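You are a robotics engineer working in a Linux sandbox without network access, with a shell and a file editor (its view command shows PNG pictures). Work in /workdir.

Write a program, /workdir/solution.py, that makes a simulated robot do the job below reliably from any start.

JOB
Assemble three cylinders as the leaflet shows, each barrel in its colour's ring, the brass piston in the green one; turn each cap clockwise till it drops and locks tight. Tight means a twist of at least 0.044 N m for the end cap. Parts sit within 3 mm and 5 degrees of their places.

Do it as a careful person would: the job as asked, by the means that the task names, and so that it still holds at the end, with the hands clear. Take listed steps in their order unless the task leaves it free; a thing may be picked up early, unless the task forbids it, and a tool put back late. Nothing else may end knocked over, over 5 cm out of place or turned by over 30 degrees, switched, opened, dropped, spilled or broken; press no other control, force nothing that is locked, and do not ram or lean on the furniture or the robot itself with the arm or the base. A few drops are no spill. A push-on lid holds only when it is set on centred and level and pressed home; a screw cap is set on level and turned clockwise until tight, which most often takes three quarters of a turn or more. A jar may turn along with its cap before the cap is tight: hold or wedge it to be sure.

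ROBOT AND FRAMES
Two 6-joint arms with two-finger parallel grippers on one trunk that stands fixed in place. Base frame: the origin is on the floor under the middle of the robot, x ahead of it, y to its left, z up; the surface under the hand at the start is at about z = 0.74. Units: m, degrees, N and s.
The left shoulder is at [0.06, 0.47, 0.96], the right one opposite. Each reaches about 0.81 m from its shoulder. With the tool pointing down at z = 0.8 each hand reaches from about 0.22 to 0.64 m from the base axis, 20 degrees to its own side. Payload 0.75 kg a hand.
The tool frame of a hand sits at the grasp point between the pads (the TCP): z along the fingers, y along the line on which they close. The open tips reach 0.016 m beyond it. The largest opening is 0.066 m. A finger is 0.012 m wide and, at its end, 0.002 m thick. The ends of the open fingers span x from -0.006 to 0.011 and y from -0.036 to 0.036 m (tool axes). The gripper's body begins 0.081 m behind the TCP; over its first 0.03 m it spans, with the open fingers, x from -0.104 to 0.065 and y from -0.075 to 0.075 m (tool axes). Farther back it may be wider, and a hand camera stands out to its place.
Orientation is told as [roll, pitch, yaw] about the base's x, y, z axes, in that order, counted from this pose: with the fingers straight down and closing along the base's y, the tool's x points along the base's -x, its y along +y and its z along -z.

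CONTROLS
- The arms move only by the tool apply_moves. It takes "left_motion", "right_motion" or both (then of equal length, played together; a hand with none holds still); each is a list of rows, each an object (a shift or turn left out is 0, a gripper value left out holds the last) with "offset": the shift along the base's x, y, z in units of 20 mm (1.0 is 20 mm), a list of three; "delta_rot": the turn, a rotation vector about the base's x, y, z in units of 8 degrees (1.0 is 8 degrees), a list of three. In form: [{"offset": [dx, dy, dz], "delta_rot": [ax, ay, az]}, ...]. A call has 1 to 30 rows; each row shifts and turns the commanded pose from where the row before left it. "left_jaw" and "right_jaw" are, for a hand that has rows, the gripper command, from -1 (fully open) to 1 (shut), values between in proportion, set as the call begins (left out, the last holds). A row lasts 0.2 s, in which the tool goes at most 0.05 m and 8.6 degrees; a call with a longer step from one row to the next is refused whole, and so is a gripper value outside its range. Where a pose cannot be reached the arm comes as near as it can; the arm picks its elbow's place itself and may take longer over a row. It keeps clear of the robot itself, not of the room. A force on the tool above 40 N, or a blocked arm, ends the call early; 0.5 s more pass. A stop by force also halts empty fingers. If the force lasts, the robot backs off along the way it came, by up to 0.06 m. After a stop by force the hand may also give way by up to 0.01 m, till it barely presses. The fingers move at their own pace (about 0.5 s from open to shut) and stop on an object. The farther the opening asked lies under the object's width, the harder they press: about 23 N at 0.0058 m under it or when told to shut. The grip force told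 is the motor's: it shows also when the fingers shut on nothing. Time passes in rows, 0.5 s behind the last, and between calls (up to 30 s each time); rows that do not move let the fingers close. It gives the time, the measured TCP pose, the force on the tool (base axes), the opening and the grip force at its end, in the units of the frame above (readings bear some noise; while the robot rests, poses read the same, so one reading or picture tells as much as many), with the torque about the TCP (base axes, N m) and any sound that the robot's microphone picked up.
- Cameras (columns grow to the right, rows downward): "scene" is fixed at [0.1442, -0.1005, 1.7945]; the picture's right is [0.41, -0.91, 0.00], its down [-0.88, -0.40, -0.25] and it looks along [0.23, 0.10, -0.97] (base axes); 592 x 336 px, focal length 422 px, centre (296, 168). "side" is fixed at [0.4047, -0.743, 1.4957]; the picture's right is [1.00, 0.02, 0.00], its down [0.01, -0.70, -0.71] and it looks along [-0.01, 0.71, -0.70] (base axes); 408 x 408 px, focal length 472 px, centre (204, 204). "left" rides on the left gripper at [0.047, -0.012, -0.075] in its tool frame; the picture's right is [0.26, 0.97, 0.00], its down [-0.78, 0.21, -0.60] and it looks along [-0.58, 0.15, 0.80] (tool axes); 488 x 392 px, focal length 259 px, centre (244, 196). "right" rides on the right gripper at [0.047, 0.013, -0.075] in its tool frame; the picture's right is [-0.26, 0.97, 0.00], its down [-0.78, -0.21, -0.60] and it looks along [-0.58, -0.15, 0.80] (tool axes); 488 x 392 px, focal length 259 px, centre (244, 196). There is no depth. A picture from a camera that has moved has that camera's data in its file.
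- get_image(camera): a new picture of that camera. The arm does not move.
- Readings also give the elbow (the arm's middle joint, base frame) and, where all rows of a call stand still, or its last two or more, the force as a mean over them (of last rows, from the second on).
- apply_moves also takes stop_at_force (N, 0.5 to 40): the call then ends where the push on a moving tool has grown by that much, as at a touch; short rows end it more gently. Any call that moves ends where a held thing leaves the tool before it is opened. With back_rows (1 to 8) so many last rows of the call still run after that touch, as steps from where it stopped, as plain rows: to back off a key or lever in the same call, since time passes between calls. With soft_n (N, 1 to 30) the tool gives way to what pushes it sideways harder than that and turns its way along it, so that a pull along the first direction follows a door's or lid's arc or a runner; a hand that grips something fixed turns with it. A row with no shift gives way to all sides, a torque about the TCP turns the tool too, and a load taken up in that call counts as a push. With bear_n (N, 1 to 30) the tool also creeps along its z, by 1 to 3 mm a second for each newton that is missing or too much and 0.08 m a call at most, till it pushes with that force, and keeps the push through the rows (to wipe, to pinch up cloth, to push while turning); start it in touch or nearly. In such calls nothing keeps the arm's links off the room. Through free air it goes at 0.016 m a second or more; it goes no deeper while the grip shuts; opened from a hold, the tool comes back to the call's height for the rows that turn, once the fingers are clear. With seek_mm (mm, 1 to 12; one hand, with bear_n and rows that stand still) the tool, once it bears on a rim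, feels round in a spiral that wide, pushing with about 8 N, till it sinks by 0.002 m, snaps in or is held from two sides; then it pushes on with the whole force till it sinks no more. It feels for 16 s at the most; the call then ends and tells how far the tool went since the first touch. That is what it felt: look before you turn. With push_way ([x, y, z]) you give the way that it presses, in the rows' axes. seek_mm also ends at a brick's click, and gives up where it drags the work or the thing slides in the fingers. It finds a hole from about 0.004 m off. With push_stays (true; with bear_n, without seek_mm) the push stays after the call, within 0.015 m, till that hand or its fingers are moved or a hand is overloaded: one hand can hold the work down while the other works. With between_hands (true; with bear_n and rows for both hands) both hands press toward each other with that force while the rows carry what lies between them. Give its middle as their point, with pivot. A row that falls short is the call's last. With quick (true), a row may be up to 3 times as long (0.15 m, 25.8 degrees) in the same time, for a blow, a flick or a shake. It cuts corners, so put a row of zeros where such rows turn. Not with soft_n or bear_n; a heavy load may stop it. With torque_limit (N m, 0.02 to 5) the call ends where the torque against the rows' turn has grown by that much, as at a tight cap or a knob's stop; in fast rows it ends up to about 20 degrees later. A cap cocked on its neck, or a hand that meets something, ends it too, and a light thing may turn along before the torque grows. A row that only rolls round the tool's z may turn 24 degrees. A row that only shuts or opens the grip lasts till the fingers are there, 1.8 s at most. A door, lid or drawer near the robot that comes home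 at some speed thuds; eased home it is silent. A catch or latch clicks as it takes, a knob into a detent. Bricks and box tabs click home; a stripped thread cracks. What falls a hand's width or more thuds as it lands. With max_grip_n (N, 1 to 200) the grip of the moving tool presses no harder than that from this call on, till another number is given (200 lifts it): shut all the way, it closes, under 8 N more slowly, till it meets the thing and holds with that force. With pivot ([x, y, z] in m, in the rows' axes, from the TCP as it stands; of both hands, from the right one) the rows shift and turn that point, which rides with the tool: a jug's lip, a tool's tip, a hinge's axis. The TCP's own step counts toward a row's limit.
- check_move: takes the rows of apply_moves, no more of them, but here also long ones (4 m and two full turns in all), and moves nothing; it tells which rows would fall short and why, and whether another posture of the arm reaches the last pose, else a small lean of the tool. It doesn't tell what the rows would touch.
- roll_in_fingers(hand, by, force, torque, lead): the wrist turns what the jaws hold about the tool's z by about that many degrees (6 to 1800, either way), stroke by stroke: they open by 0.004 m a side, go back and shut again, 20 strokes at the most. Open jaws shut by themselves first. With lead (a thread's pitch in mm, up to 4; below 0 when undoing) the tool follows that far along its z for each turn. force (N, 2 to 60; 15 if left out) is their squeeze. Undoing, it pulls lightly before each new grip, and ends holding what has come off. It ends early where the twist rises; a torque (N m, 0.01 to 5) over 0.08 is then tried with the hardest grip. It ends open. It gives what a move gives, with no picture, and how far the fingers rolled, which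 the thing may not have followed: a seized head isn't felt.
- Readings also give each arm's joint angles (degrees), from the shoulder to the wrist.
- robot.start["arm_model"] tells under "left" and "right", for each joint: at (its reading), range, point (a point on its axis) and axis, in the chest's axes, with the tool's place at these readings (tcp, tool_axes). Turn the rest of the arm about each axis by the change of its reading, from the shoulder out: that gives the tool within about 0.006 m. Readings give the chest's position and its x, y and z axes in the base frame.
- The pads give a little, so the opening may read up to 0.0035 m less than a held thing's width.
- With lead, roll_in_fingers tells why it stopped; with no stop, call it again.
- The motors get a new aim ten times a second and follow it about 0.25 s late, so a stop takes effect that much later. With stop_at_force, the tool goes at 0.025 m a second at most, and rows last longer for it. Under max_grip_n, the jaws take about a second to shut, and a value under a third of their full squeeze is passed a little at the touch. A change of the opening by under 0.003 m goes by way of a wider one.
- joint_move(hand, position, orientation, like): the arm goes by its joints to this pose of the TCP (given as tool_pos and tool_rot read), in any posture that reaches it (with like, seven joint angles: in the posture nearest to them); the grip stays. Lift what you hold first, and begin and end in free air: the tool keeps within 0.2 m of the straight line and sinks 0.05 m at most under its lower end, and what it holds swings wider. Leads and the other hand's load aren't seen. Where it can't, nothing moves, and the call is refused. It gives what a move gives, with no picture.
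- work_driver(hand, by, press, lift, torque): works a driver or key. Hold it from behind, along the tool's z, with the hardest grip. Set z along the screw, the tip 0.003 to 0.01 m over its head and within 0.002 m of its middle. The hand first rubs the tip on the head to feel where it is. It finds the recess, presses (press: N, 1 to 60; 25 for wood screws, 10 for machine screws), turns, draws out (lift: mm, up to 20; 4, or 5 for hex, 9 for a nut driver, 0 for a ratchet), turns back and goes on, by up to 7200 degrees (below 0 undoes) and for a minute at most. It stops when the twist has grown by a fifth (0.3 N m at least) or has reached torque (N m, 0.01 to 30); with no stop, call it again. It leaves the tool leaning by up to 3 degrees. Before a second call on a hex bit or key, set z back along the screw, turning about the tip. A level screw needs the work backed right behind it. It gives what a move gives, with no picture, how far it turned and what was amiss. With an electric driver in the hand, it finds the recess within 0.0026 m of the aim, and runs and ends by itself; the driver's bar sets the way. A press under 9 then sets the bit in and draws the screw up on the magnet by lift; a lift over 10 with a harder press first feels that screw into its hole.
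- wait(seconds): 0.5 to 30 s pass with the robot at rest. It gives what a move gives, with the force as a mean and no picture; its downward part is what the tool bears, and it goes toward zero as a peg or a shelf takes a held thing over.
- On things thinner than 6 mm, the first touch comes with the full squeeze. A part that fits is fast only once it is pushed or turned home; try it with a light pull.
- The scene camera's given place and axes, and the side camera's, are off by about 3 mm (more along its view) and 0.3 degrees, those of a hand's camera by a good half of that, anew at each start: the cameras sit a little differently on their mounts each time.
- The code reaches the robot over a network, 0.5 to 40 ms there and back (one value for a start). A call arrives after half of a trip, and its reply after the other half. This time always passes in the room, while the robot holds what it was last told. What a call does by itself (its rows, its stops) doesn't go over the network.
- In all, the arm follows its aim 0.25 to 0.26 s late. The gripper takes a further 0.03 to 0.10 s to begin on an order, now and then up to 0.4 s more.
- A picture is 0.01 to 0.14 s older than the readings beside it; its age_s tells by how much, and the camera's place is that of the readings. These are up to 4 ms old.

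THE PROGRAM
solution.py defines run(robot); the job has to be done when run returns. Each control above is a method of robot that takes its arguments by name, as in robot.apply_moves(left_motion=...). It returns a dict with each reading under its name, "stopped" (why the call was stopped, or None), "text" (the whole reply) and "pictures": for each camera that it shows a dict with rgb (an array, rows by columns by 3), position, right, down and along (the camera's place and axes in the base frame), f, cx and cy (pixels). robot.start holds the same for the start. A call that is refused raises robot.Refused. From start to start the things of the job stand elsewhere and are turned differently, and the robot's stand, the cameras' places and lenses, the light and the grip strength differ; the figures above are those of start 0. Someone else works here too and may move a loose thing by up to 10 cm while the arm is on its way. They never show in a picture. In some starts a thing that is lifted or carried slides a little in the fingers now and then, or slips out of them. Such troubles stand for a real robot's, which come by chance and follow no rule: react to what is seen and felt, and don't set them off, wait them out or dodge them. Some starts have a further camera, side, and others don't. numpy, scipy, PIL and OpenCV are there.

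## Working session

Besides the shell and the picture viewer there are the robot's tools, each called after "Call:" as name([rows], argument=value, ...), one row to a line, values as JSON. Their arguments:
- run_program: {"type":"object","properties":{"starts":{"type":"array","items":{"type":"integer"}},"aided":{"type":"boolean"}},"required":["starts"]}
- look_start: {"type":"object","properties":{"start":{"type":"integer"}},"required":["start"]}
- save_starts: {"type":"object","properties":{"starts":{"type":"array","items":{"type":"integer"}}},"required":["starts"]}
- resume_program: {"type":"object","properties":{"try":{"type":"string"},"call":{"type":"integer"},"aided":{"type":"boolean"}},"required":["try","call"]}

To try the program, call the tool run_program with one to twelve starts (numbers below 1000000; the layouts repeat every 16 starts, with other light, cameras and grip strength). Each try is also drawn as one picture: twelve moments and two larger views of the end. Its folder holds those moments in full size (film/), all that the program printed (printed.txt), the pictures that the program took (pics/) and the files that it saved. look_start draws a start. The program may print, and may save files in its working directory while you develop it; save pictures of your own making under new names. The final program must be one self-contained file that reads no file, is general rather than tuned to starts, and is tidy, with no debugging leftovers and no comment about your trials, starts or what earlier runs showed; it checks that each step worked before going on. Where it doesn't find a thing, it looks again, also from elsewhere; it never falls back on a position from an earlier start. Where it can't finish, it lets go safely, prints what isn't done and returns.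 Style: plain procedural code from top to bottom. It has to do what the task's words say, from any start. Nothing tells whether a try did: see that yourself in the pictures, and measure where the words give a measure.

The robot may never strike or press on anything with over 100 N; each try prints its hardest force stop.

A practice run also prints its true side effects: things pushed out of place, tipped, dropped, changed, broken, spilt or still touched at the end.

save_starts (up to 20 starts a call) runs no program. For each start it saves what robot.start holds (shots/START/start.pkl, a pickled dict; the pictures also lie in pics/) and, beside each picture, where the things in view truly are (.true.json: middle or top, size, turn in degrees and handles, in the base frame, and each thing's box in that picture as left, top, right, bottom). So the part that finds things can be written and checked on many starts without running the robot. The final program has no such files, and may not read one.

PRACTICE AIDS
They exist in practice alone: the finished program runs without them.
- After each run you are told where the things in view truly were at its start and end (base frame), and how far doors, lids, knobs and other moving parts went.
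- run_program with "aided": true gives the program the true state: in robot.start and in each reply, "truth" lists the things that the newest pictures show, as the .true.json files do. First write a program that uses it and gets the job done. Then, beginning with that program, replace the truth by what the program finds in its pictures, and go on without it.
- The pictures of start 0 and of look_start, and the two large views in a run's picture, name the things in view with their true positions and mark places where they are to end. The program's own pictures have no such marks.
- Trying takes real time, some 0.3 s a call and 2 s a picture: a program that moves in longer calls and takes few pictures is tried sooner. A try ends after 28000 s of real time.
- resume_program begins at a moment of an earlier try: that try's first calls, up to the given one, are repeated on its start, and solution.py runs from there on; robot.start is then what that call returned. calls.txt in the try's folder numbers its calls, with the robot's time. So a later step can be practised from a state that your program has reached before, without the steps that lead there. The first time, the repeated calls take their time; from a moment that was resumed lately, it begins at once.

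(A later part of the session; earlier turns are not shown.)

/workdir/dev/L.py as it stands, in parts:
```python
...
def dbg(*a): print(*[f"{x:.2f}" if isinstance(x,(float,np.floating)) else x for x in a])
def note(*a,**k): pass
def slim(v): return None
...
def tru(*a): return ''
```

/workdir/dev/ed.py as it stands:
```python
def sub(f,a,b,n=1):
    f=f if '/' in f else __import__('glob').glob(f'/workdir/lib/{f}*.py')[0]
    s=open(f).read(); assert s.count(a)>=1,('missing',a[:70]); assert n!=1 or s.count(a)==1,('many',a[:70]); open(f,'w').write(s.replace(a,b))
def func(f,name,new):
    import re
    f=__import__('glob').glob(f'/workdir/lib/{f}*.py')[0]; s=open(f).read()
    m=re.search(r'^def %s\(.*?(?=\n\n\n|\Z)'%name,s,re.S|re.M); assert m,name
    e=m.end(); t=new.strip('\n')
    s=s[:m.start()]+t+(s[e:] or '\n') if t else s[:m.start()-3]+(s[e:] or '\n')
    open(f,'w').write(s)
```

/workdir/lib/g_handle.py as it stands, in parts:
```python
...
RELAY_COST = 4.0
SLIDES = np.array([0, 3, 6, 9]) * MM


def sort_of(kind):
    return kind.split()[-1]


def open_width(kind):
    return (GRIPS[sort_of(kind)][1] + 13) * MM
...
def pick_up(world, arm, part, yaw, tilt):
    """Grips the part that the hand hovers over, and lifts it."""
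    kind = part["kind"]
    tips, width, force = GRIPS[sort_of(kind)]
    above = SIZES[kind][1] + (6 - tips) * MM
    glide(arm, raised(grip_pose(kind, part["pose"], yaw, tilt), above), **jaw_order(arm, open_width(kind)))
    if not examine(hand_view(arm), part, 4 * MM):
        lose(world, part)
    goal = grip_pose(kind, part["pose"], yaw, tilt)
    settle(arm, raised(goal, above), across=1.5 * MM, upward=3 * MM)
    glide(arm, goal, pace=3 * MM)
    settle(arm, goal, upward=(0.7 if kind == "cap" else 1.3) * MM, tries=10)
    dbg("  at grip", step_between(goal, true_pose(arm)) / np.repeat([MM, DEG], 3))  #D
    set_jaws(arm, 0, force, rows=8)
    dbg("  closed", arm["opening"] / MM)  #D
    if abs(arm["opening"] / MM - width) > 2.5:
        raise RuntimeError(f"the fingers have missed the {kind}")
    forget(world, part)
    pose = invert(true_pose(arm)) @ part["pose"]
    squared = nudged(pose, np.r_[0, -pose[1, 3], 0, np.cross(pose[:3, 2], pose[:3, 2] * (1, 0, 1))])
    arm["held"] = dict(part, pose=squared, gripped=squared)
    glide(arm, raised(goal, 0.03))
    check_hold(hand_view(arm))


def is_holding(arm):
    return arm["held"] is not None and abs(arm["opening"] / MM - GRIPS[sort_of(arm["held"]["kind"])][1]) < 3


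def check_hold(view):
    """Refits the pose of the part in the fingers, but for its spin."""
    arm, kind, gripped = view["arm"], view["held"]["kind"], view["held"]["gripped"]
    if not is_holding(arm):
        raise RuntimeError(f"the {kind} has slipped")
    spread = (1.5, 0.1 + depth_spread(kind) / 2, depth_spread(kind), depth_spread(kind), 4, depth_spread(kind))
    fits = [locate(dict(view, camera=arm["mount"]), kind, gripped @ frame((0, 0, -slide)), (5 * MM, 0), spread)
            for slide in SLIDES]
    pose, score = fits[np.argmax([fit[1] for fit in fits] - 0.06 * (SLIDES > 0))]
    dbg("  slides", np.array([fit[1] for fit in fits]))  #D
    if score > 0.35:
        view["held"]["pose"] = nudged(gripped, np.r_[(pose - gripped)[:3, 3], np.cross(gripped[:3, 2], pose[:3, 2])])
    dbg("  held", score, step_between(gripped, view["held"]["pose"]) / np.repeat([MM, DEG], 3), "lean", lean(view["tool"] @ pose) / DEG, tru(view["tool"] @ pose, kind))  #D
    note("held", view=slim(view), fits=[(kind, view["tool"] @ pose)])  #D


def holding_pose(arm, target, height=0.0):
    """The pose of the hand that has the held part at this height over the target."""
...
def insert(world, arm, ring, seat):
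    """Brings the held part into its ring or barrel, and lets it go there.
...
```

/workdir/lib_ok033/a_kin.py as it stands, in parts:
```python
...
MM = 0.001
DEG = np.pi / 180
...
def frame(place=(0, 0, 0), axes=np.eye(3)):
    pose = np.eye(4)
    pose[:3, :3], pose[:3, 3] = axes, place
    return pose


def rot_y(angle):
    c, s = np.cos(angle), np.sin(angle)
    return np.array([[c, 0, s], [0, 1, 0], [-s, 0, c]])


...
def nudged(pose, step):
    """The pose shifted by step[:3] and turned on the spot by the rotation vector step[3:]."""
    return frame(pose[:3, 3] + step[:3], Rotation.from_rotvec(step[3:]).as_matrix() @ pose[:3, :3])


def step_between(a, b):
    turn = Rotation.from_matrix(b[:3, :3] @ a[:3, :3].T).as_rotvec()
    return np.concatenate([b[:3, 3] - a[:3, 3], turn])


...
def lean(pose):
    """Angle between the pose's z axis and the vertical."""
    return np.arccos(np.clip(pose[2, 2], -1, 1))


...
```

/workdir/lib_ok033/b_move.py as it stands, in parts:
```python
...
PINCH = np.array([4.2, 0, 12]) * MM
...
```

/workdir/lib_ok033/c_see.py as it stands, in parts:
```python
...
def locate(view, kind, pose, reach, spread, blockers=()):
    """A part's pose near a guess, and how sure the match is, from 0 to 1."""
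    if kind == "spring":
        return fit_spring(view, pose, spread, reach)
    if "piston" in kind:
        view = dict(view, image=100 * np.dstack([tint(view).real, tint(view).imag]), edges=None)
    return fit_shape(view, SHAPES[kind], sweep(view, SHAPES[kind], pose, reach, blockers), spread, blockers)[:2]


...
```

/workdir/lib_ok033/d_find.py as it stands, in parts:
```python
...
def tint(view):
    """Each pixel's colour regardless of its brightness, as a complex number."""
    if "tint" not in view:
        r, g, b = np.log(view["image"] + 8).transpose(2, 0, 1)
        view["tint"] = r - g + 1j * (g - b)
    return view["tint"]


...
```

```bash
cd /workdir; cat lib/d_find.py lib/e_plan.py
```

```text
# ---------------------------------------------------------------- finding things

CELL = 2 * MM
FIELD = np.stack(np.meshgrid(np.arange(0.14, 0.86, CELL), np.arange(-0.56, 0.56, CELL), [TABLE], indexing="ij"),
                 -1)[:, :, 0]
# Hue in degrees, narrowness, and the saturation at which a colour counts fully.
COLOURS = {"red": (-7, 2, 0.5), "cap": (51, 3, 0.4), "brass": (65, 1.2, 0.15), "yellow": (83, 2.5, 0.3),
           "green": (154, 1.5, 0.3), "mat": (-139, 1, 0.3)}


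def tint(view):
    """Each pixel's colour regardless of its brightness, as a complex number."""
    if "tint" not in view:
        r, g, b = np.log(view["image"] + 8).transpose(2, 0, 1)
        view["tint"] = r - g + 1j * (g - b)
    return view["tint"]


def colour_map(view, colour):
    """How much each pixel looks like the colour, from 0 to 1."""
    if colour not in view:
        if colour == "white":
            value = np.minimum((0.22 - abs(tint(view))) / 0.08, (view["image"][..., 1] - 100) / 40)
        else:
            hue, narrowness, full = COLOURS[colour]
            turned = tint(view) * np.complex64(np.exp(-1j * hue * DEG))
            value = (turned.real - narrowness * abs(turned.imag)) / full
        view[colour] = np.clip(value, 0, 1) * view["clear"]
    return view[colour]


def zone_kernel(*zones):
    """A filter for maps of the field that adds up the means of round zones (weight, inner, outer radius)."""
    half = int(max(zone[2] for zone in zones) / CELL) + 1
    radius = np.hypot(*np.mgrid[-half:half + 1, -half:half + 1]) * CELL
    masks = [(weight, (radius >= inner) & (radius < outer)) for weight, inner, outer in zones]
    return sum(weight * mask / mask.sum() for weight, mask in masks)


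def find_jig(view):
    """The jig's pose, from a green and a yellow ring one pitch apart, or None."""
    pixels = project(view, FIELD + (0, 0, PLATE + 7 * MM))
    kernel = zone_kernel((1, 20 * MM, 28 * MM), (-1, 0, 15 * MM), (-1, 32 * MM, 36 * MM))
    green, yellow = (cv2.filter2D(np.sqrt(sample(colour_map(view, colour), pixels)), -1, kernel).ravel()
                     for colour in ("green", "yellow"))
    places = FIELD.reshape(-1, 3) + (0, 0, PLATE)
    middle = places[green.argmax()]
    yellow *= abs(length(places - middle) - RING_PITCH) < 8 * MM
    if green.max() < 0.25 or yellow.max() < 0.15:
        return None
    return frame(middle, rot_z(bearing(places[yellow.argmax()] - middle) - np.pi / 2))


def find_leaflet(views, jig):
    """The leaflet's pose, as that of the white sheet that stands out best against the mat."""
    depth, width, height = LEAFLET
    slope = np.array([[depth, 0, height] / np.hypot(depth, height), [0, 1, 0]])
    best = np.array([jig[0, 3] + 0.3, jig[1, 3], 0])
    for pitch, count in ((16 * MM, 12), (6 * MM, 4), (3 * MM, 3)):
        border = [np.vstack([grid([inset], np.linspace(-0.95, 0.95, 16) * width),
                             grid(np.linspace(0.02, 0.15, 8), [inset - width, width - inset])]) @ slope - (depth, 0, 0)
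                  for inset in (pitch + 2 * MM, -pitch - 2 * MM)]
        steps = np.arange(-count, count + 1) * pitch
        places = grid(best[0] + steps, best[1] + steps, [TABLE])
        turns = best[2] + steps / width * 0.7
        score = np.zeros((len(turns), len(places)))
        for view, (i, turn) in itertools.product(views, enumerate(turns)):
            contrast = colour_map(view, "white") - colour_map(view, "mat")
            inside, outside = (sample(contrast, project(view, points @ rot_z(turn).T + places[:, None])).sum(1)
                               for points in border)
            score[i] += inside - outside
        i, j = np.unravel_index(score.argmax(), score.shape)
        best = np.r_[places[j, :2], turns[i]]
    return frame((*best[:2], TABLE), rot_z(best[2]))


def cover(view, mask, points, border=1):
    """Blanks in a mask of the picture all that lies among these points."""
    hull = cv2.convexHull(np.round(np.clip(project(view, points), -20000, 20000)).astype(np.int32))
    cv2.fillConvexPoly(mask, hull, 0)
    cv2.polylines(mask, [hull], True, 0, border)


def likeness(view, kind):
    """How much each pixel looks like a part of this kind, from 0 to 1."""
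    size = 4 * int(2 * view["f"] * MM / (view["camera"][2, 3] - TABLE)) + 7
    if kind == "spring":
        others = sum(colour_map(view, colour) for colour in ("red", "cap", "brass", "green", "white"))
        lit = cv2.morphologyEx(view["image"][..., 2], cv2.MORPH_CLOSE, np.ones((size, size))) > 65
        return np.clip(4 * darkness(view, size) - 0.15, 0, 1) * lit * np.clip(1 - cv2.blur(others, (size, size)), 0.3, 1)
    if kind == "white barrel":
        white = cv2.morphologyEx(colour_map(view, "white"), cv2.MORPH_CLOSE, np.ones((size, size)))
        return white * np.clip(8 * darkness(view, size), 0, 1.5)
    return colour_map(view, kind.split()[0])


def ground(world, kind, place):
    """The height at which a part would stand here."""
    if np.all(abs(carry(invert(world["jig"]), place)[:2]) < (0.04, 0.126)):
        return TABLE + PLATE
    on_stand = any(length(pose[:2, 3] - place[:2]) < 25 * MM for pose in world["stand"])
    return TABLE + STAND * (on_stand if world["stand"] else kind == "cap")


def colour_fits(view, kind, pose):
    """Whether the part's top has its colour, and the colour ends round it."""
    if kind == "spring":
        return True
    radius, height = np.array(SIZES[kind]) / MM
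    face = circle(radius - 2, 4.2) if "piston" in kind else circle(18.8, height)
    points = carry(pose, face[:, :3])
    inside = sample(colour_map(view, kind.split()[0]), project(view, points)).sum()
    return inside > 0.45 * sample(view["clear"], project(view, points)).sum()


def spot_parts(world, view, kind):
    """The loose parts of one kind that a view seems to show."""
    radius, height = SIZES[kind]
    marks = likeness(view, kind).astype(np.float32)
    cover(view, marks, carry(world["leaflet"], LEAFLET * [(x, y, 1 - abs(x)) for x in (-1, 0, 1) for y in (-1, 1)]))
    for part in world["fitted"]:
        cover(view, marks, carry(part["pose"], SHAPES[part["kind"]]["edges"][:, :3]), 3)
    middle = FIELD + (0, 0, STAND / 2 * (kind == "cap") + height * (0.3 if "piston" in kind else 0.6))
    kernel = zone_kernel((1, 0, radius), (-1.5, radius + 7 * MM, radius + 13 * MM))
    response = cv2.filter2D(sample(marks, project(view, middle)), -1, kernel)
    eye = view["camera"][:3, 3]
    response *= (length(FIELD - world["jig"][:3, 3]) < 0.46) & (length(FIELD - eye) < 1.6 * (eye[2] - TABLE))
    peaks = (response > 0.2) & (response == cv2.dilate(response, np.ones((15, 15))))
    parts = []
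    for place in middle[peaks][np.argsort(-response[peaks])][:7]:
        guess = frame((*place[:2], ground(world, kind, place)))
        pose, score = locate(view, kind, guess, (12 if kind == "cap" else 5) * MM, (4, 4, depth_spread(kind), 0.5, 0.5, 0.1))
        if colour_fits(view, kind, pose):
            parts.append({"kind": kind, "pose": pose, "score": score, "range": length(place - eye)})
            parts[-1]["resp"] = response[tuple(np.round((place[:2] - FIELD[0, 0, :2]) / CELL).astype(int))]  #D
    return parts


# ---------------------------------------------------------------- planning

YAWS = np.arange(0, 360, 10) * DEG
TILTS = np.array([-40, -34, -27, -20, -10, 0, 10, 20, 30, 40]) * DEG
SIGHT = np.array([-0.44, 0, 0.9])
HOPELESS = 60.0
BODY = np.vstack([grid([-104, -62], np.linspace(-75, 75, 5), [-95, -140]),
                  grid([-20, 22, 65], np.linspace(-75, 75, 5), [-81]), grid([38, 60], [-24, 0, 24], [-68]),
                  grid([-40, 40], [-40, 40], [-160, -230])]) * MM
FINGER = np.vstack([tip + np.linspace(0, 1, 9)[:, None] ** 1.6 * np.subtract(root, tip) for tip, root in [
    ((-1.2, 0, 16.6), (-21, 5.6, -40)), ((-1.2, 2.6, 16.6), (-21, 27, -40)), ((4, 2.6, 16.5), (0, 27, -40)),
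    ((10, 2.6, 16.4), (20, 27, -40)), ((10, 0, 16.4), (20, 6, -40))]])
# An obstacle is an upright box with rounded corners: x, y, yaw, half length, half width, radius, top.
ROBOT_STAND = (-0.33, 0, 0, 0.5, 1, 0, TABLE + 0.09)
# The robot keeps these points of its hand this far from its stand.
KNUCKLES, KEEP_OFF = np.array([(0, 30, -45), (0, -30, -45)]) * MM, 43 * MM


def box(pose, half_length, half_width, radius, height):
    return (*pose[:2, 3], bearing(pose[:, 0]), half_length, half_width, radius, pose[2, 3] + height)


def obstacles(world, but=None):
    """All that stands on the table, but for the parts at one place."""
    boxes = [ROBOT_STAND]
    if world["jig"] is not None:
        boxes += [box(world["jig"], 0.04, 0.126, 0, 0)]
        boxes += [box(ring_pose(world["jig"], ring), 0, 0, 27.2 * MM, 7.8 * MM) for ring in RINGS]
    if world["leaflet"] is not None:
        boxes += [box(world["leaflet"], LEAFLET[0] * (1 - level), LEAFLET[1], 0, LEAFLET[2] * (level + 0.1))
                  for level in np.arange(0, 1, 0.1)]
    boxes += [box(pose, 0, 0, 30 * MM, 0) for pose in world["stand"]]
    for part in world["loose"] + world["fitted"]:
        if but is None or length(part["pose"][:2, 3] - but[:2]) > 6 * MM:
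            size = SIZES[part["kind"]]
            boxes += [box(part["pose"], 0, 0, size[0], size[1])]
    return np.array(boxes)


def gap(points, boxes):
    """The least distance between the points and the boxes; below zero if a point is inside one."""
    x, y, yaw, half_length, half_width, radius, top = boxes.T
    dx, dy = points[:, :1] - x, points[:, 1:2] - y
    a = abs(dx * np.cos(yaw) + dy * np.sin(yaw)) - half_length
    b = abs(dy * np.cos(yaw) - dx * np.sin(yaw)) - half_width
    beside = np.hypot(np.maximum(a, 0), np.maximum(b, 0)) + np.minimum(np.maximum(a, b), 0) - radius
    return np.maximum(beside, points[:, 2:] - top).min()


def finger_gap(pose, opening, boxes):
    return gap(carry(pose, np.vstack([on_finger(FINGER, side, opening) for side in (-1, 1)]) * MM), boxes)


def body_gap(pose, boxes):
    points = carry(pose, BODY)
    return min(gap(points, boxes), points[:, 2].min() - TABLE - 8 * MM)


def stand_gap(arm, q):
    return gap(carry(forward(arm["hand"], q), KNUCKLES), np.array([ROBOT_STAND])) - KEEP_OFF


def hand_pose(place, yaw, tilt, back=0.0):
    """The pose that pinches at the place, or stands back from it along the camera's line of sight.

    The fingers close on the level; with a tilt below zero the camera is on the upper side.
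    """
    axes = rot_z(yaw) @ rot_y(np.pi - tilt)
    return frame(place - axes @ (PINCH + back * SIGHT), axes)


def strain(arm, pose, opening, boxes):
    """How awkward a pose is: a stretched arm, a straight wrist, joints near their ends, little room."""
    q = joints_for(arm, pose)
    spare = np.minimum(q - JOINT_LOW, JOINT_HIGH - q) / DEG
    if spare.min() < 0:
        return HOPELESS
    lacks = np.r_[(np.array([10, 6, 25, 30, 18, 12]) - spare) / (5, 3, 12, 20, 9, 6),
                  (7 - finger_gap(pose, opening, boxes) / MM) / 2, (20 - body_gap(pose, boxes) / MM) / 4,
                  (12 - stand_gap(arm, q) / MM) / 4,
                  [4 - length(q - failed) / (10 * DEG) for failed in arm["shunned"]]]
    return min(np.sum(np.maximum(lacks, 0) ** 2) + 0.2 * q[3] ** 2, HOPELESS)


def detour(arm, pose):
    return 0.15 * abs(inverse(arm["hand"], pose) - arm["q"]).max() + 0.3 * arm["parked"]


def route(arm, goal, boxes):
    """Joints that lead up, across and down to the goal, as low as is clear of the obstacles."""
    start = true_pose(arm, arm["aim"])
    margin = 0.015 if arm["held"] is None else 0.03
    best_room, best_path = -1.0, None
    for height, inward in sorted(grid([0.07, 0.09, 0.12, 0.17, 0.32], [0, 0.06, 0.12]), key=sum):
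        ends = [raised(pose, max(TABLE + height - pose[2, 3], 0)) for pose in (start, goal)]
        first, last = (within_range([joints_for(arm, low), joints_for(arm, high)])[1]
                       for low, high in zip((start, goal), ends))
        poses = []
        for t in np.linspace(0, 1, len(poses_between(arm["hand"], first, last)) + 2):
            pose = true_pose(arm, first + t * (last - first))
            pose[:3, 3] -= inward * np.sin(np.pi * t) * outward(arm, pose[:3, 3])[:, 0]
            pose[2, 3] = (1 - t) * ends[0][2, 3] + t * ends[1][2, 3]
            poses.append(pose)
        path = np.unwrap([joints_for(arm, pose) for pose in poses], axis=0)
        room = min(min(finger_gap(pose, arm["opening"], boxes) - margin, body_gap(pose, boxes) - 0.02)
                   for pose in poses[1:-1])
        room -= max(np.max(JOINT_LOW - path), np.max(path - JOINT_HIGH), 3 * DEG) - 3 * DEG
        if room > best_room:
            best_room, best_path = room, path
        if room >= 0:
            break
    return best_path


def travel(world, arm, goal, opening=None):
    """Takes the hand to a pose in free air, with the other arm out of the way."""
    for other in world["arms"]:
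        if other is not arm:
            park(world, other)
    arm["parked"] = False
    follow_route(world, arm, goal, opening)


def follow_route(world, arm, goal, opening=None):
    across = route(arm, goal, obstacles(world))
    up = line(arm, true_pose(arm, arm["aim"]), true_pose(arm, across[0]), 0.02)
    down = line(arm, true_pose(arm, across[-1]), goal, 0.015)
    drive(arm, [*up, *across, *down], **({} if opening is None else jaw_order(arm, opening)))


def park(world, arm):
    if not arm["parked"]:
        follow_route(world, arm, hand_pose(np.array([0.36, 0.44 * SIDES[arm["hand"]], TABLE + 0.29]), 0, 0))
        arm["parked"] = True


def viewpoint(world, arms, place, back, yaws=YAWS[::2], tilts=TILTS, best_tilt=-27 * DEG):
    """The arm and the pose that suit best for a look at the place."""
    boxes = obstacles(world)
    options = []
    for arm, yaw, tilt in itertools.product(arms, yaws, tilts):
        pose = hand_pose(place, yaw, tilt, back)
        cost = strain(arm, pose, FULL_OPENING, boxes) + detour(arm, pose) + 3 * abs(tilt - best_tilt)
        options.append((cost, arm, pose))
    cost, arm, pose = min(options, key=lambda option: option[0])
    return (arm, pose) if cost < HOPELESS / 3 else (None, None)
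```

```bash
cd /workdir; cat lib/f_survey.py; cat dev/devwrap.py dev/L.py; ls dev runs | head -100
```

```text
# ---------------------------------------------------------------- looking round

# Places on the left arm's side that are looked at from high up; the right arm's are their mirror images.
OVERVIEW = [(0.42, 0), (0.31, 0.26), (0.6, 0.29)]
# Looks at the jig from unlike postures: shift along it, distance, yaw from the shoulder's bearing, tilt.
PROBES = [(0.04, 0.13, -140, -35), (0.06, 0.06, 155, -25), (0.04, 0.07, 50, 25), (0.06, 0.1, -10, 10)]


def blockers_in(world, view):
    """The fitted parts and the part in the hand, as shapes and poses."""
    parts = [(SHAPES[part["kind"]], part["pose"]) for part in world["fitted"] if part["kind"] != "spring"]
    if view["held"] is not None:
        parts.append((SHAPES[view["held"]["kind"]], view["tool"] @ view["held"]["pose"]))
    return parts


def reckon_camera(view):
    """Places a hand view anew, by what is now known of its arm's errors."""
    view["tool"] = true_pose(view["arm"], view["q"])
    view["camera"] = view["tool"] @ view["arm"]["mount"]


def sight_jig(world, view):
    """Gives the jig's pose as a hand view shows it, or None, and learns the arm's errors from it."""
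    reckon_camera(view)
    arm, blockers = view["arm"], blockers_in(world, view)
    rough = len(arm["sightings"]) < 5
    guess = find_jig(view) if rough else None
    if guess is None and arm["sightings"]:
        guess = world["jig"]
    if guess is None or len(visible_edges(view, SHAPES["jig"], guess, blockers)[0]) < (300 if rough else 120):
        return None
    guess = sweep(view, SHAPES["jig"], guess, 8 * MM if rough else 4 * MM, blockers)
    spread, reaches = ((20, 20, 20, 5, 5, 5), (6, 4, 3, 2, 2)) if rough else ((4, 4, 4, 1.5, 1.5, 1.5), (3, 3, 2, 2))
    seen, share, information = fit_shape(view, SHAPES["jig"], guess, spread, blockers, reaches)
    dbg("    jig", arm["hand"], share, step_between(world["jig"], seen) / np.repeat([MM, DEG], 3))  #D
    if share < 0.55:
        return None
    learn_errors(arm, view, world["jig"], seen, information)
    seen = invert(view["tool"]) @ seen
    reckon_camera(view)
    return view["tool"] @ seen


def look(world, arm):
    view = hand_view(arm)
    view["jig"] = sight_jig(world, view)
    return view


def look_at(world, arms, place, back, **choice):
    """Goes to look at a place with one of these arms; gives the view, or None if the place is out of reach."""
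    arm, pose = viewpoint(world, arms, np.array(place), back, **choice)
    if arm is None:
        return None
    travel(world, arm, pose, FULL_OPENING)
    if not arm["camera known"]:
        calibrate_camera(arm)
    return hand_view(arm) if world["jig"] is None else look(world, arm)


def scene_view(world):
    """A new picture from the fixed camera. Until the jig is found, it is looked for in that."""
    picture = world["robot"].get_image(camera="scene")["pictures"]["scene"]
    view = make_view(picture, camera_pose(picture))
    view["call"] = len(_LOG)  #D
    guess = find_jig(view) if world["jig"] is None else None
    if guess is not None:
        jig, share, _ = fit_shape(view, SHAPES["jig"], guess, (5, 5, 0.1, 0.01, 0.01, 3), reaches=(3, 2, 2))
        dbg("scene jig", share, jig[:3, 3] / MM, bearing(jig[:, 0]) / DEG)  #D
        world["jig"] = jig
    return view


def note_parts(world, view):
    """Adds what a view shows to the list of loose parts; of two that overlap, the surer one stays."""
    for kind in sorted({kind for kind, _ in steps_left(world)}):
        for part in spot_parts(world, view, kind):
            rivals = [other for other in world["loose"] if length(other["pose"][:2, 3] - part["pose"][:2, 3])
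                      < max(SIZES[kind][0] + SIZES[other["kind"]][0] - 4 * MM, 18 * MM * (other["kind"] == kind))]
            if part["score"] > 0.6 and all(part["score"] - other["score"]
                                           > (part["range"] - other["range"]) * (other["kind"] == kind)
                                           for other in rivals):
                forget(world, *rivals)
                world["loose"].append(part)


def forget(world, *parts):
    for group in ("loose", "fitted"):
        world[group] = [other for other in world[group] if not any(other is part for part in parts)]


def survey(world):
    """Finds the jig, the leaflet, the mat and the parts, and learns the errors of both arms."""
    for arm in world["arms"]:
        hold_here(arm)
        park(world, arm)
    scene, views = scene_view(world), []
    for arm, (x, y) in itertools.product(world["arms"], OVERVIEW):
        views.append(look_at(world, [arm], (x, y * SIDES[arm["hand"]], TABLE), 0.29))
        if world["jig"] is None:
            scene_view(world)
    views = [view for view in views if view]
    if world["jig"] is None:
        guesses = [guess for guess in map(find_jig, views) if guess is not None]
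        if not guesses:
            raise RuntimeError("the jig is nowhere to be seen")
        world["jig"] = nudged(guesses[0], np.median([step_between(guesses[0], guess) for guess in guesses], 0))
    for view in views:
        sight_jig(world, view)
    world["leaflet"] = find_leaflet([scene, *views], world["jig"])
    for arm, (shift, back, yaw, tilt) in itertools.product(world["arms"][::-1], PROBES):
        side = SIDES[arm["hand"]]
        place = world["jig"][:3, 3] + (0, shift * side, 0)
        yaws = bearing(place - SHOULDER[arm["hand"]]) + side * (yaw + np.arange(-20, 21, 10)) * DEG
        views.append(look_at(world, [arm], place, back, yaws=yaws, best_tilt=tilt * DEG))
    for view in filter(None, views):
        reckon_camera(view)
        note("survey", view=slim(view))  #D
        note_parts(world, view)
        world["mat"] += sample(colour_map(view, "mat") - 0.65 * view["clear"], project(view, FIELD))
    world["stand"] = [part["pose"] for part in world["loose"] if part["kind"] == "cap"]
    note("mat", mat=world["mat"], jig=world["jig"], leaflet=world["leaflet"])  #D
    show_parts(world)  #D


def loose_parts(world, kind):
    return [part for part in world["loose"] if part["kind"] == kind]


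def look_round(world, kind, place, back):
    """Notes the parts that show round a place; gives the places where a part of this kind merely seems to be."""
    view = look_at(world, world["arms"], place, back)
    if view is None:
        return []
    note("search", view=slim(view), at=np.array(place))  #D
    note_parts(world, view)
    hints = sorted(spot_parts(world, view, kind), key=lambda part: -part["score"])
    return [hint["pose"][:3, 3] for hint in hints[:2] if hint["score"] > 0.3]


def search(world, kind):
    """Looks for a part: first round the place where one was lost, then all over the table."""
    jig = world["jig"][:3, 3]
    places = list(grid([jig[0] - 0.14, jig[0] + 0.16], jig[1] + np.linspace(-0.36, 0.36, 5), [TABLE]))
    places.sort(key=lambda place: length(place - world["lost at"]))
    for place in [(*world["lost at"][:2], TABLE), *places]:
        hints = look_round(world, kind, place, 0.2)
        while hints and not loose_parts(world, kind):
            look_round(world, kind, hints.pop(0), 0.07)
        if loose_parts(world, kind):
            return
    raise RuntimeError(f"no {kind} is to be seen")


def depth_spread(kind):
    """How far a fit may move a part along the line of sight; the distance of a small part hardly shows."""
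    return 1.0 if SIZES[kind][0] > 15 * MM else 0.05


def examine(view, part, reach):
    """Refits a loose part's pose to a close view; tells whether it is there. One side of it may be propped up."""
    kind = part["kind"]
    pose, score = locate(view, kind, part["pose"], reach, (5, 5, depth_spread(kind), 0.5, 0.5, 0.01))
    if score < 0.75:
        propped = frame((0, 0, SIZES[kind][0] * (np.sin(18 * DEG) - np.sin(lean(pose)))), rot_y(18 * DEG))
        guesses = [pose] + [frame(pose[:3, 3], rot_z(yaw)) @ propped @ frame(axes=rot_z(bearing(pose[:, 0]) - yaw))
                            for yaw in YAWS[::6]]
        leaning, better = max((locate(view, kind, guess, 4 * MM, (5, 5, depth_spread(kind), 10, 10, 0.01))
                               for guess in guesses), key=lambda fit: fit[1])
        if better > score + 0.1:
            pose, score = leaning, better
    dbg("  examine", kind, score, step_between(part["pose"], pose)[:3] / MM, "lean", lean(pose) / DEG, tru(pose, kind))  #D
    note("examine", view=slim(view), fits=[(kind, pose)])  #D
    part.update(pose=pose, score=score, range=0.0)
    return score > 0.45 and colour_fits(view, kind, pose)


def turned_to_gap(view, barrel):
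    """A barrel's pose with its x axis through one of the three dark gaps between its ledges."""
    points = circle(16.5, 25, count=72)[:, :3]
    pixels = project(view, carry(barrel, points))
    shown = sample(view["clear"], pixels) > 0.99
    angle, light = bearing(points.T)[shown], np.log(sample(view["image"], pixels).sum(1) + 20)[shown]
    waves = np.column_stack([wave(k * angle) for k in (3, 1, 0) for wave in (np.cos, np.sin)])
    third = np.linalg.lstsq(waves, light, rcond=None)[0][:2]
    return barrel @ frame(axes=rot_z(bearing(-third) / 3))


def turned_to_lug(view, cap):
    """A cap's pose with its x axis through one of the three lugs that show under its rim from the side."""
    points = circle(16.5, 0.3, count=120)[:, :3]
    eye = carry(invert(cap), view["camera"][:3, 3])
    pixels = project(view, carry(cap, points))
    angle = bearing(points.T)
    shown = (np.cos(angle - bearing(eye)) > 0.3) & (sample(view["clear"], pixels) > 0.99)
    shown &= ~hidden(points, eye, np.array([(0, 20.6, -1, 5, 8)]) * MM)
    orange = sample(view["image"], pixels)[shown] @ (1, 0, -1)
    turns = np.arange(0, 120, 2) * DEG
    lugs = np.cos(3 * (angle[shown] - turns[:, None])) > np.cos(33 * DEG)
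    return cap @ frame(axes=rot_z(turns[np.argmax(lugs @ (orange - np.percentile(orange, 70)))]))


# ================================================================ development only
import pickle as _pk, time as _time, traceback as _tb
np.set_printoptions(precision=2, suppress=True, linewidth=200)
_LOG = []
_NOTES = []
_TRUTH = {}
_OUT = []


def dbg(*a):
    _OUT.append(f"[{len(_LOG)}] " + " ".join(f"{x:.2f}" if isinstance(x, (float, np.floating)) else str(x) for x in a))


def note(tag, **k):
    _NOTES.append(dict(k, tag=tag, call=len(_LOG)))


def slim(view):
    return {k: view[k] for k in ("camera", "tool", "q", "f", "middle", "call", "opening") if k in view}


_NAMES = {"yellow barrel": "wide-bore barrel", "white barrel": "wide-bore barrel", "green barrel": "narrow-bore barrel", "red piston": "large piston",
          "brass piston": "small piston", "spring": "coil spring", "cap": "end cap"}


def _near(pose, kind):
    c = [t for t in _TRUTH["last"] or [] if t["name"] == _NAMES[kind]]
    return min(c, key=lambda t: length(np.array(t["centre"]) - pose[:3, 3])) if c else None


def tru(pose, kind):
    t = _near(pose, kind)
    return "" if t is None else "T<%s %d,%d,%d y%d t%d>" % (kind.split()[-1], *np.round(np.array(t["centre"]) * 1000), t["yaw"], t["tilt"])


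def phase_error(pose, kind, offset):
    t = _near(pose, kind)
    return None if t is None else (bearing(pose[:, 0]) / DEG - t["yaw"] - offset + 60) % 120 - 60


def show_parts(world):
    dbg("PARTS", " | ".join("%s %d,%d %.2f" % (p["kind"], *(p["pose"][:2, 3] * 1000), p["score"]) for p in sorted(world["loose"], key=lambda p: p["kind"])))


class _Proxy:
    def __init__(s, r):
        s._r = r; s.start = r.start; s.Refused = r.Refused
        s._old = []
        if "REPLAY" in globals():
            import glob, os
            d = "/workdir/runs/" + REPLAY[0]; D = _pk.load(open(d + "/log.pkl", "rb")); s.start = D["start"]; s._old = D["log"][:REPLAY[1]]
            F = sorted((f for f in glob.glob(d + "/pics/*.png") if "/000_" not in f), key=lambda f: int(os.path.basename(f).split("_")[0]))
            for l in D["log"][::-1]:
                if l[0] == "get_image" and not isinstance(l[2], str):
                    for p in l[2]["pictures"].values():
                        if "file" not in p: p["file"] = F.pop()
        _TRUTH["last"] = s.start.get("truth")

    def __getattr__(s, n):
        f = getattr(s._r, n)

        def g(**k):
            try:
                if len(_LOG) < len(s._old):
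                    m, _, r = s._old[len(_LOG)]; assert m == n, ("replay differs", len(_LOG), m, n)
                    if isinstance(r, str): raise s.Refused(r)
                    for p in r["pictures"].values(): p["rgb"] = cv2.imread(p["file"])[:, :, ::-1].copy()
                else: r = f(**k)
            except s._r.Refused as e:
                _LOG.append((n, k, str(e))); dbg("REFUSED", n, e); raise
            c = dict(r)
            c["pictures"] = {a: {x: y for x, y in p.items() if x != "rgb"} for a, p in (r.get("pictures") or {}).items()}
            _LOG.append((n, k, c))
            if r.get("truth"): _TRUTH["last"] = r["truth"]
            if r.get("stopped"): dbg("STOPPED", r["stopped"])
            if r.get("sound"): dbg("SOUND", r["sound"])
            return r
        return g


_run = run


def run(robot):
    t = _time.time()
    try:
        robot = _Proxy(robot); _run(robot)
    except Exception:
        dbg(_tb.format_exc()); print(_tb.format_exc()[-600:])
    finally:
        _pk.dump(dict(start=robot.start, log=_LOG, notes=_NOTES), open("log.pkl", "wb"))
        open("dbg.txt", "w").write("\n".join(_OUT) + "\n")
        print("calls", len(_LOG), "real", round(_time.time() - t), "cpu", round(_time.process_time()))
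import glob,pickle,sys,os
exec(''.join(open(f).read() for f in sorted(glob.glob('/workdir/lib/*.py'))))
np.set_printoptions(precision=2,suppress=True,linewidth=220)
U=np.repeat([MM,DEG],3)
def dbg(*a): print(*[f"{x:.2f}" if isinstance(x,(float,np.floating)) else x for x in a])
def note(*a,**k): pass
def slim(v): return None
def rundir(r): return r if os.path.isdir(r) else glob.glob(f'/workdir/runs/{r}')[0]
def load(r): return pickle.load(open(rundir(r)+'/log.pkl','rb'))
_PF={}
def picfile(r,call):
    if r not in _PF:
        F=sorted((f for f in glob.glob(rundir(r)+'/pics/*.png') if '/000_' not in f),key=lambda f:int(os.path.basename(f).split('_')[0]))
        _PF[r]=dict(zip([i+1 for i,l in enumerate(load(r)['log']) if l[0]=='get_image'][::-1],F[::-1]))
    return _PF[r][call]
def rgb(r,call): return cv2.imread(picfile(r,call))[:,:,::-1].copy()
def mask_fingers(view,opening):
    for side, corners in itertools.product((-1, 1), (FINGER_CORNERS, KNUCKLE_CORNERS)):
        pixels = project(view, carry(view['tool'], on_finger(corners, side, opening) * MM))
        hull = cv2.convexHull(np.round(pixels).astype(np.int32))
        cv2.fillConvexPoly(view["clear"], hull, 0); cv2.polylines(view["clear"], [hull], True, 0, 7)
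def noteview(r,n):
    s=n['view']; im=rgb(r,s.get('call',n['call'])); v=make_view(dict(rgb=im,f=s['f'],cx=s['middle'][0]+.5,cy=s['middle'][1]+.5),s['camera']); v.update(s,rgb=im)
    if 'tool' in s: mask_fingers(v,s.get('opening',n.get('opening')))
    return v
def trace(D,h):
    out=[];P=None
    for i,(n,k,r) in enumerate(D['log']):
        if isinstance(r,str): continue
        if n=='joint_move' and k['hand']==h: P=frame(k['position'],Rotation.from_euler('xyz',k['orientation'],degrees=True).as_matrix()@rot_y(np.pi)); path=[inverse(h,P)]
        elif n=='apply_moves' and h+'_motion' in k and P is not None:
            path=[]
            for w in k[h+'_motion']:
                P=nudged(P,np.r_[np.round(np.array(w.get('offset',[0,0,0]))*.02,4),np.round(np.array(w.get('delta_rot',[0,0,0]))*8,2)*DEG]); path.append(inverse(h,P))
        else: continue
        a={'hand':h}; take_readings(a,r); out.append(dict(i=i+1,path=np.array(path),c=path[-1],q=a['q'],r=r,k=k,tau=jacobian(a['q']).T@np.r_[r[h+'_force'],r[h+'_torque']]))
    return out
def crop(v,centre,half,size=300,pts=(),text='',gamma=1):
    u=project(v,np.asarray(centre)); s=size/2/half
    M=np.array([[s,0,size/2-s*u[0]],[0,s,size/2-s*u[1]]])
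    im=cv2.warpAffine((255*(v.get('rgb',v['image'])[:,:,::-1]/255.)**gamma).astype(np.uint8),M,(size,size),flags=cv2.INTER_CUBIC)
    for P,col in zip(pts,[(255,0,255),(255,255,0),(0,255,255),(0,0,255)]):
        for p in P@M[:,:2].T+M[:,2]: cv2.circle(im,(int(p[0]*16),int(p[1]*16)),12,col,-1,cv2.LINE_AA,4)
    cv2.putText(im,text,(3,13),0,.42,(0,255,255),1); return im
def sheet(ims,cols,out='/workdir/v/a.png'):
    ims=list(ims)+[ims[0]*0]*(-len(ims)%cols); cv2.imwrite(out,np.vstack([np.hstack(ims[i:i+cols]) for i in range(0,len(ims),cols)]))
def truth_parts(D,call):
    """kind -> list of true things, as last seen up to this call"""
    out=[]
    for t in D['log'][call-1][2].get('truth',[]):
        k={'wide-bore barrel':'yellow barrel','narrow-bore barrel':'green barrel','large piston':'red piston','small piston':'brass piston','coil spring':'spring','end cap':'cap'}.get(t['name'])
        if k: out.append((k,np.array(t['centre'])-(0,0,SIZES[k][1]/2),t))
    return out
def all_truth(D,name):
    return [t for l in D['log'] if not isinstance(l[2],str) for t in l[2].get('truth',[]) if t['name']==name]
def tru(*a): return ''
dev:
L.py
base0.py
d.sh
devwrap.py
ed.py
fitjig.py
jigviews.pkl
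layouts.pkl
layouts.py
lw.py
m.py
mont.py
pk.py
plot.py
rect.py
show.py
sm.py
t1.py
t10.py
t11.py
t12.py
t13.py
t14.py
t15.py
t16.py
t17.py
t18.py
t19.py
t2.py
t20.py
t21.py
t22.py
t23.py
t24.py
t25.py
t26.py
t27.py
t28.py
t29.py
t3.py
t30.py
t31.py
t32.py
t33.py
t34.py
t35.py
t36.py
t4.py
t5.py
t6.py
t7.py
t8.py
t9.py
tr.py
tt.py
vis0.py

runs:
002_start0
003_start0
004_start0
004_start3
004_start5
004_start9
005_start0
006_start0
007_start0
007_start5
008_start0
009_start0
010_start0
011_start0
012_start0
013_start0
014_start0
015_start0
016_start0
017_start0
018_start0
019_start5
020_start16
020_start17
020_start18
020_start19
020_start20
020_start22
020_start23
020_start24
020_start25
020_start26
020_start27
020_start28
021_start0
021_start5
022_start0
023_start0
024_start0
025_start0
026_start0
```

```bash
cd /workdir; cat dev/t36.py; echo ------; cat dev/t34.py; echo -----; cat dev/sm.py; echo ----; cat dev/pk.py; cat dev/d.sh; df -h /workdir | tail -1; du -sh runs
```

```text
from L import *
import multiprocessing as mp
def job(r):
    D=load(r); out=[]; prev=None
    for n in [n for n in D['notes'] if n['tag']=='held']:
        k,p=n['fits'][0]
        if sort_of(k) not in sys.argv[1]: continue
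        v=noteview(r,n); T=v['tool']; first=prev is None or n['call']-prev>12; prev=n['call']
        if first: g=invert(T)@p; g=frame(g[:3,3],T[:3,:3].T)
        t=min([x[2] for x in truth_parts(D,n['call']) if x[0]==k],key=lambda t:length(t['centre']-p[:3,3]))
        v=dict(v,camera=invert(T)@v['camera']); res=[]
        if k=='spring':
            G=[(s,a) for s in (0,4,8) for a in (0,-15,15)]
            F=[fit_spring(v,frame(PINCH,rot_y(a*DEG))@frame(-PINCH)@g@frame((0,0,-s*MM)),(1.5,.5,.05,4,8,.05),(4*MM,0)) for s,a in G]
            j=np.argmax([f[1]-.05*(i>0) for i,f in enumerate(F)]); out.append('%s%d:%d/%d(%.0f%s)'%('| ' if first else '',n['call'],lean(T@F[j][0])/DEG,t['tilt'],F[j][1]*100,'' if j==0 else ' s%d'%G[j][0]))
        else:
            for w in (0,25,50):
                u=dict(v,image=np.dstack([100*tint(v).real,100*tint(v).imag,w*np.log(v['image'].sum(2)+24)]),edges=None)
                sc=[]
                for s in (0,4,8):
                    q=g@frame((0,0,-s*MM)); sc.append(fit_shape(u,SHAPES[k],sweep(u,SHAPES[k],q,(5*MM,0)),(1.5,.12,.05,.05,4,.05))[1])
                res.append((sc[0],sc[0]-max(sc[1:])))
            out.append((k,res))
    return out
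R=mp.Pool(2).map(job,['033_start%d'%s for s in (3,4,7,8,9,10)])
if 'spring' in sys.argv[1]:
    for o in R: print(*o)
else:
  for k in ('red piston','brass piston'):
    A=np.array([o[1] for r in R for o in r if o[0]==k]); print(k,len(A),'score',A[...,0].mean(0),'margin',A[...,1].mean(0),'worst',np.sort(A[...,1],0)[:3].T.ravel())
------
from L import *
R={}
for d in sorted(glob.glob('/workdir/runs/033*')+glob.glob('/workdir/runs/031_start0')+glob.glob('/workdir/runs/029_start0')):
    r=d.split('/')[-1]; D=load(r)
    for n in [n for n in D['notes'] if n['tag']=='seated']:
        k,p=n['fits'][0]; s=sort_of(k); v=noteview(r,n)
        if s=='cap': continue
        ring=n['ring']; axis,bs=locate(v,ring+' barrel',raised(frame(p[:3,3]),-SEATS[s]*MM),3*MM,(1,1,.3,.1,.1,.01)); B=[(SHAPES[ring+' barrel'],axis)]
        pk='brass piston' if ring=='green' else 'red piston'
        if s=='barrel':
            q,sc=locate(v,k,axis,2*MM,(2,2,2,5,5,.01)); R.setdefault('barrel',[]).append(sc); R.setdefault('barrel z',[]).append((q-axis)[2,3]*10); R.setdefault('barrel lean',[]).append(lean(q)/DEG/100)
        for kk,pres,absn in ((pk,'piston','barrel'),('spring','spring','piston')):
            if s not in (pres,absn): continue
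            sc=locate(v,kk,raised(axis,SEATS[pres]*MM),(3 if kk=='spring' and ring!='green' else 1)*MM,(1,1,.05,.5,.5,.01),B)[1]
            hi=max(locate(v,kk,raised(axis,h*MM),6*MM,(3,3,.05,12,12,.01),B)[1] for h in (17,23.4))
            t=min([t for t in D['log'][n['call']-1][2]['truth'] if pres in t['name']] or [dict(centre=np.zeros(3))],key=lambda t:length(t['centre']-p[:3,3]))
            tag=kk+(' absent' if s==absn else ' STUCK' if t['centre'][2]>.772 else ' in')
            R.setdefault(tag,[]).append(sc); R.setdefault(tag+' hi-',[]).append(hi-sc)
for k,v in sorted(R.items()): print(k,*['%.0f'%(100*x) for x in sorted(v)])
-----
from L import *
import re
# compact summary of runs: sm.py 029
for d in sorted(glob.glob('/workdir/runs/%s*'%sys.argv[1]),key=lambda d:int(d.split('start')[1])):
    out=[]
    for l in open(d+'/dbg.txt'):
        c=l.split(']')[0][1:]; w=l.split()
        if ' STEP ' in l: out.append('| %s %s%s'%(c,w[-2][0].upper(),w[-1][0]))
        elif ' plan ' in l: out.append(re.search('left|right',l).group()[0])
        elif 'set down' in l: out.append('relay')
        elif '  lower' in l: z=float(re.findall(r'\[([^\]]*)\]',l)[1].split()[2]); out.append('+' if z<=0 else '-%.0f'%z)
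        elif 'TROUBLE' in l: out.append('!!%s{%s}'%(c,re.sub(r'stopped in row \d+ ','',l.split('TROUBLE ')[1].strip())[:48]))
        elif 'LOCKED' in l:
            m=re.findall(r',(\d+) y(-?\d+) t(\d+)',l); out.append('L(%s,%d)'%(m[0][0],(int(m[0][1])-int(m[1][1]))%120) if len(m)==2 else 'L')
        elif 'Traceback' in l: out.append('CRASH')
        elif 'unsettled' in l: out.append('u')
        elif 'NOTE' in l: out.append('<%s>'%l.split('NOTE ')[1].strip())
    print(d.split('/')[-1],' '.join(out))
----
from L import *
# pk.py half run:tag:call ... : crops, raw above and with the fit below
half=int(sys.argv[1]); A=[];B=[]
for a in sys.argv[2:]:
    w=a.split(':')
    if len(w)==3: r=w[0]; D=load(r)
    tag,c=w[-2],int(w[-1])
    n=min((n for n in D['notes'] if n['tag']==tag),key=lambda n:abs(n['call']-c)); v=noteview(r,n); k,p=n['fits'][0]
    pts=[project(v,carry(p,COIL)) if k=='spring' else visible_edges(v,SHAPES[k],p)[1][::2]]
    S=int(os.environ.get('S',200)); at=carry(p,(0,0,SIZES[k][1]*.6))
    A.append(crop(v,at,half,S,text=f'{n["call"]} {tag}',gamma=.8)); B.append(crop(v,at,half,S,pts,gamma=.8))
sheet(A+([] if os.environ.get('RAW') else B),min(len(A),6) if os.environ.get('RAW') else len(A))
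#!/bin/bash
# d.sh run from to [grep -v pattern]
awk -v a=$2 -v b=$3 '{n=substr($1,2,length($1)-2)+0; if(n>=a&&n<=b)print}' /workdir/runs/$1/dbg.txt | grep -Ev "${4:-    jig}" | sed -E 's/  */ /g; s/([0-9]\.[0-9])[0-9]([] ])/\1\2/g; s/\[ /[/g' | cut -c1-${W:-150}
/dev/vda        252G  3.1G   79G   4% /
1.7G	runs
```

View /workdir/start0/pics/000_scene.png

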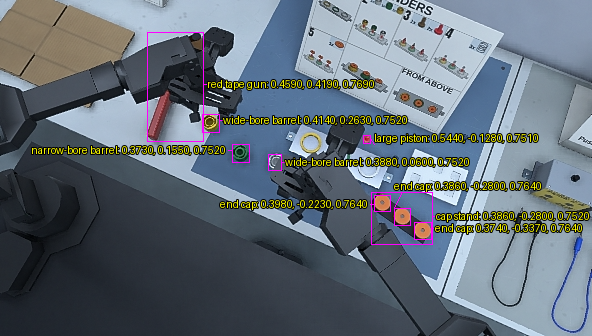

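```bash
cd /workdir/dev; cat > /tmp/e.py <<'EOF'
from ed import *
func('g','check_hold','''
def check_hold(view):
    """Refits the pose of the part in the fingers, but for its spin. It may have slid, and a spring may have swung."""
    arm, kind, gripped = view["arm"], view["held"]["kind"], view["held"]["gripped"]
    if not is_holding(arm):
        raise RuntimeError(f"the {kind} has slipped")
    spread, swings, margin, least = IN_HAND[sort_of(kind)]
    guesses = [frame(PINCH, rot_y(swing * DEG)) @ frame(-PINCH) @ gripped @ frame((0, 0, -slide))
               for slide in SLIDES for swing in swings]
    fits = [locate(dict(view, camera=arm["mount"]), kind, guess, (5 * MM, 0), spread) for guess in guesses]
    pose, score = max(fits, key=lambda fit: fit[1] + margin * (fit is fits[0]))
    dbg("  slides", np.array([fit[1] for fit in fits]))  #D
    if score > least:
        view["held"]["pose"] = nudged(gripped, np.r_[(pose - gripped)[:3, 3], np.cross(gripped[:3, 2], pose[:3, 2])])
    dbg("  held", score, step_between(gripped, view["held"]["pose"]) / np.repeat([MM, DEG], 3), "lean", lean(view["tool"] @ pose) / DEG, tru(view["tool"] @ pose, kind))  #D
    note("held", view=slim(view), fits=[(kind, view["tool"] @ pose)])  #D
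''')
sub('g','''SLIDES = np.array([0, 3, 6, 9]) * MM
''','''SLIDES = np.array([0, 3, 6, 9]) * MM
# For fitting a part in the fingers: the spread, the swings in degrees that are tried, the margin by which
# a slide or a swing must match better, and the least match that is trusted.
IN_HAND = {"barrel": ((1.5, 0.6, 1, 1, 4, 1), [0], 0.06, 0.35),
           "piston": ((1.5, 0.12, 0.05, 0.05, 4, 0.05), [0], 0.12, 0.35),
           "spring": ((1.5, 0.5, 0.05, 4, 8, 0.05), [0, -15, 15], 0.05, 0.64),
           "cap": ((1.5, 0.6, 1, 1, 4, 1), [0], 0.06, 0.35)}
''')
sub('c','''        view = dict(view, image=100 * np.dstack([tint(view).real, tint(view).imag]), edges=None)
''','''        shade = np.log(view["image"].sum(2) + 24) / 2
        view = dict(view, image=100 * np.dstack([tint(view).real, tint(view).imag, shade]), edges=None)
''')
EOF
python3 -c "import sys; sys.path.insert(0,'.'); exec(open('/tmp/e.py').read())"; cat t32.py; cat t33.py
```

```text
from L import *
Ls=pickle.load(open('layouts.pkl','rb'))
NM={"yellow barrel": "wide-bore barrel", "white barrel": "wide-bore barrel", "green barrel": "narrow-bore barrel", "red piston": "large piston","brass piston": "small piston", "spring": "coil spring", "cap": "end cap"}
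for d in sorted(sum([glob.glob('/workdir/runs/%s*'%a) for a in sys.argv[1:]],[])):
    r=d.split('/')[-1]; D=load(r); m=[n for n in D['notes'] if n['tag']=='mat'][0]
    T=[t for l in D['log'][:m['call']] for t in l[2].get('truth',[])]
    world=dict(jig=m['jig'],leaflet=m['leaflet'],fitted=[],loose=[],stand=[]); tints={}
    for n in [n for n in D['notes'] if n['tag']=='survey']:
        v=noteview(r,n); note_parts(world,v); t=tint(v)[v['clear']>0]; b=-(t.real+t.imag); t=t[b>np.percentile(b,75)]; t=np.median(t.real)+1j*np.median(t.imag)
        tints.setdefault(D['log'][n['view']['call']-1][1]['camera'][0],[]).append(t)
    tr=[];fa=[]
    for p in world['loose']:
        ok=any(t['name']==NM[p['kind']] and length(t['centre'][:2]-p['pose'][:2,3])<.02 for t in T); (tr if ok else fa).append('%s%.0f'%(p['kind'][0],p['score']*100))
    print(r,[(k,np.round(np.median(np.real(t)),2).item(),np.round(np.median(np.imag(t)),2).item()) for k,t in tints.items()],len(tr),*sorted(tr),'FALSE',*sorted(fa))
from L import *
r=sys.argv[1]; D=load(r); at=np.array([float(sys.argv[2]),float(sys.argv[3]),750])/1000; kind=sys.argv[4]
m=[n for n in D['notes'] if n['tag']=='mat'][0]; print('leaflet',m['leaflet'][:3,3],bearing(m['leaflet'][:,0])/DEG,[(t['centre'],t['yaw']) for t in all_truth(D,'leaflet')][:1])
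world=dict(jig=m['jig'],leaflet=m['leaflet'],fitted=[],loose=[],stand=[]); ims=[]
for n in [n for n in D['notes'] if n['tag'] in('survey','search')][:26]:
    v=noteview(r,n)
    if sample(v['clear'],project(v,at))<.5 or length(v['camera'][:3,3]-at)>.5: continue
    P=[p for p in spot_parts(world,v,kind) if length(p['pose'][:3,3]-at)<.03]
    ims.append(crop(v,at,40,200,[visible_edges(v,SHAPES[kind],p['pose'])[1][::4] for p in P],text='%d '%n['view']['call']+' '.join('%.2f'%p['score'] for p in P)))
sheet(ims[:12],6)
```

```bash
cd /workdir/dev; time python3 t32.py 033 2>&1 | sed -E 's/\[\(.*\)\]//'; python3 t33.py 033_start1 734 -235 'brass piston'
```

```text
033_start1  10 c87 c91 c93 g97 r75 r80 s76 s83 w95 y94 FALSE s69
033_start10  10 b87 c85 c87 c96 g92 r62 r71 s78 s91 y96 FALSE s60
033_start11  12 b86 c100 c100 c93 g97 r83 r87 s76 s78 s87 w89 y97 FALSE
033_start3  12 b86 c100 c93 c97 g95 r86 r87 s80 s85 s88 w98 y99 FALSE s61
033_start4  11 b89 c92 c97 c98 g93 r68 r84 s60 s78 s89 y95 FALSE s61
033_start7  12 b79 c100 c89 c96 g91 r83 r85 s87 s90 s90 w90 y92 FALSE
033_start8  12 b82 c100 c100 c100 g96 r73 r81 s71 s73 s88 w96 y96 FALSE
033_start9  11 b71 c100 c92 c95 g93 r66 r76 s76 s81 s87 w97 FALSE
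leaflet [0.75 0.01 0.74] 0.5729577951308232 [([0.75, 0.006, 0.873], -89.0)]
real	1m14.988s
user	1m11.759s
sys	0m3.537s
```

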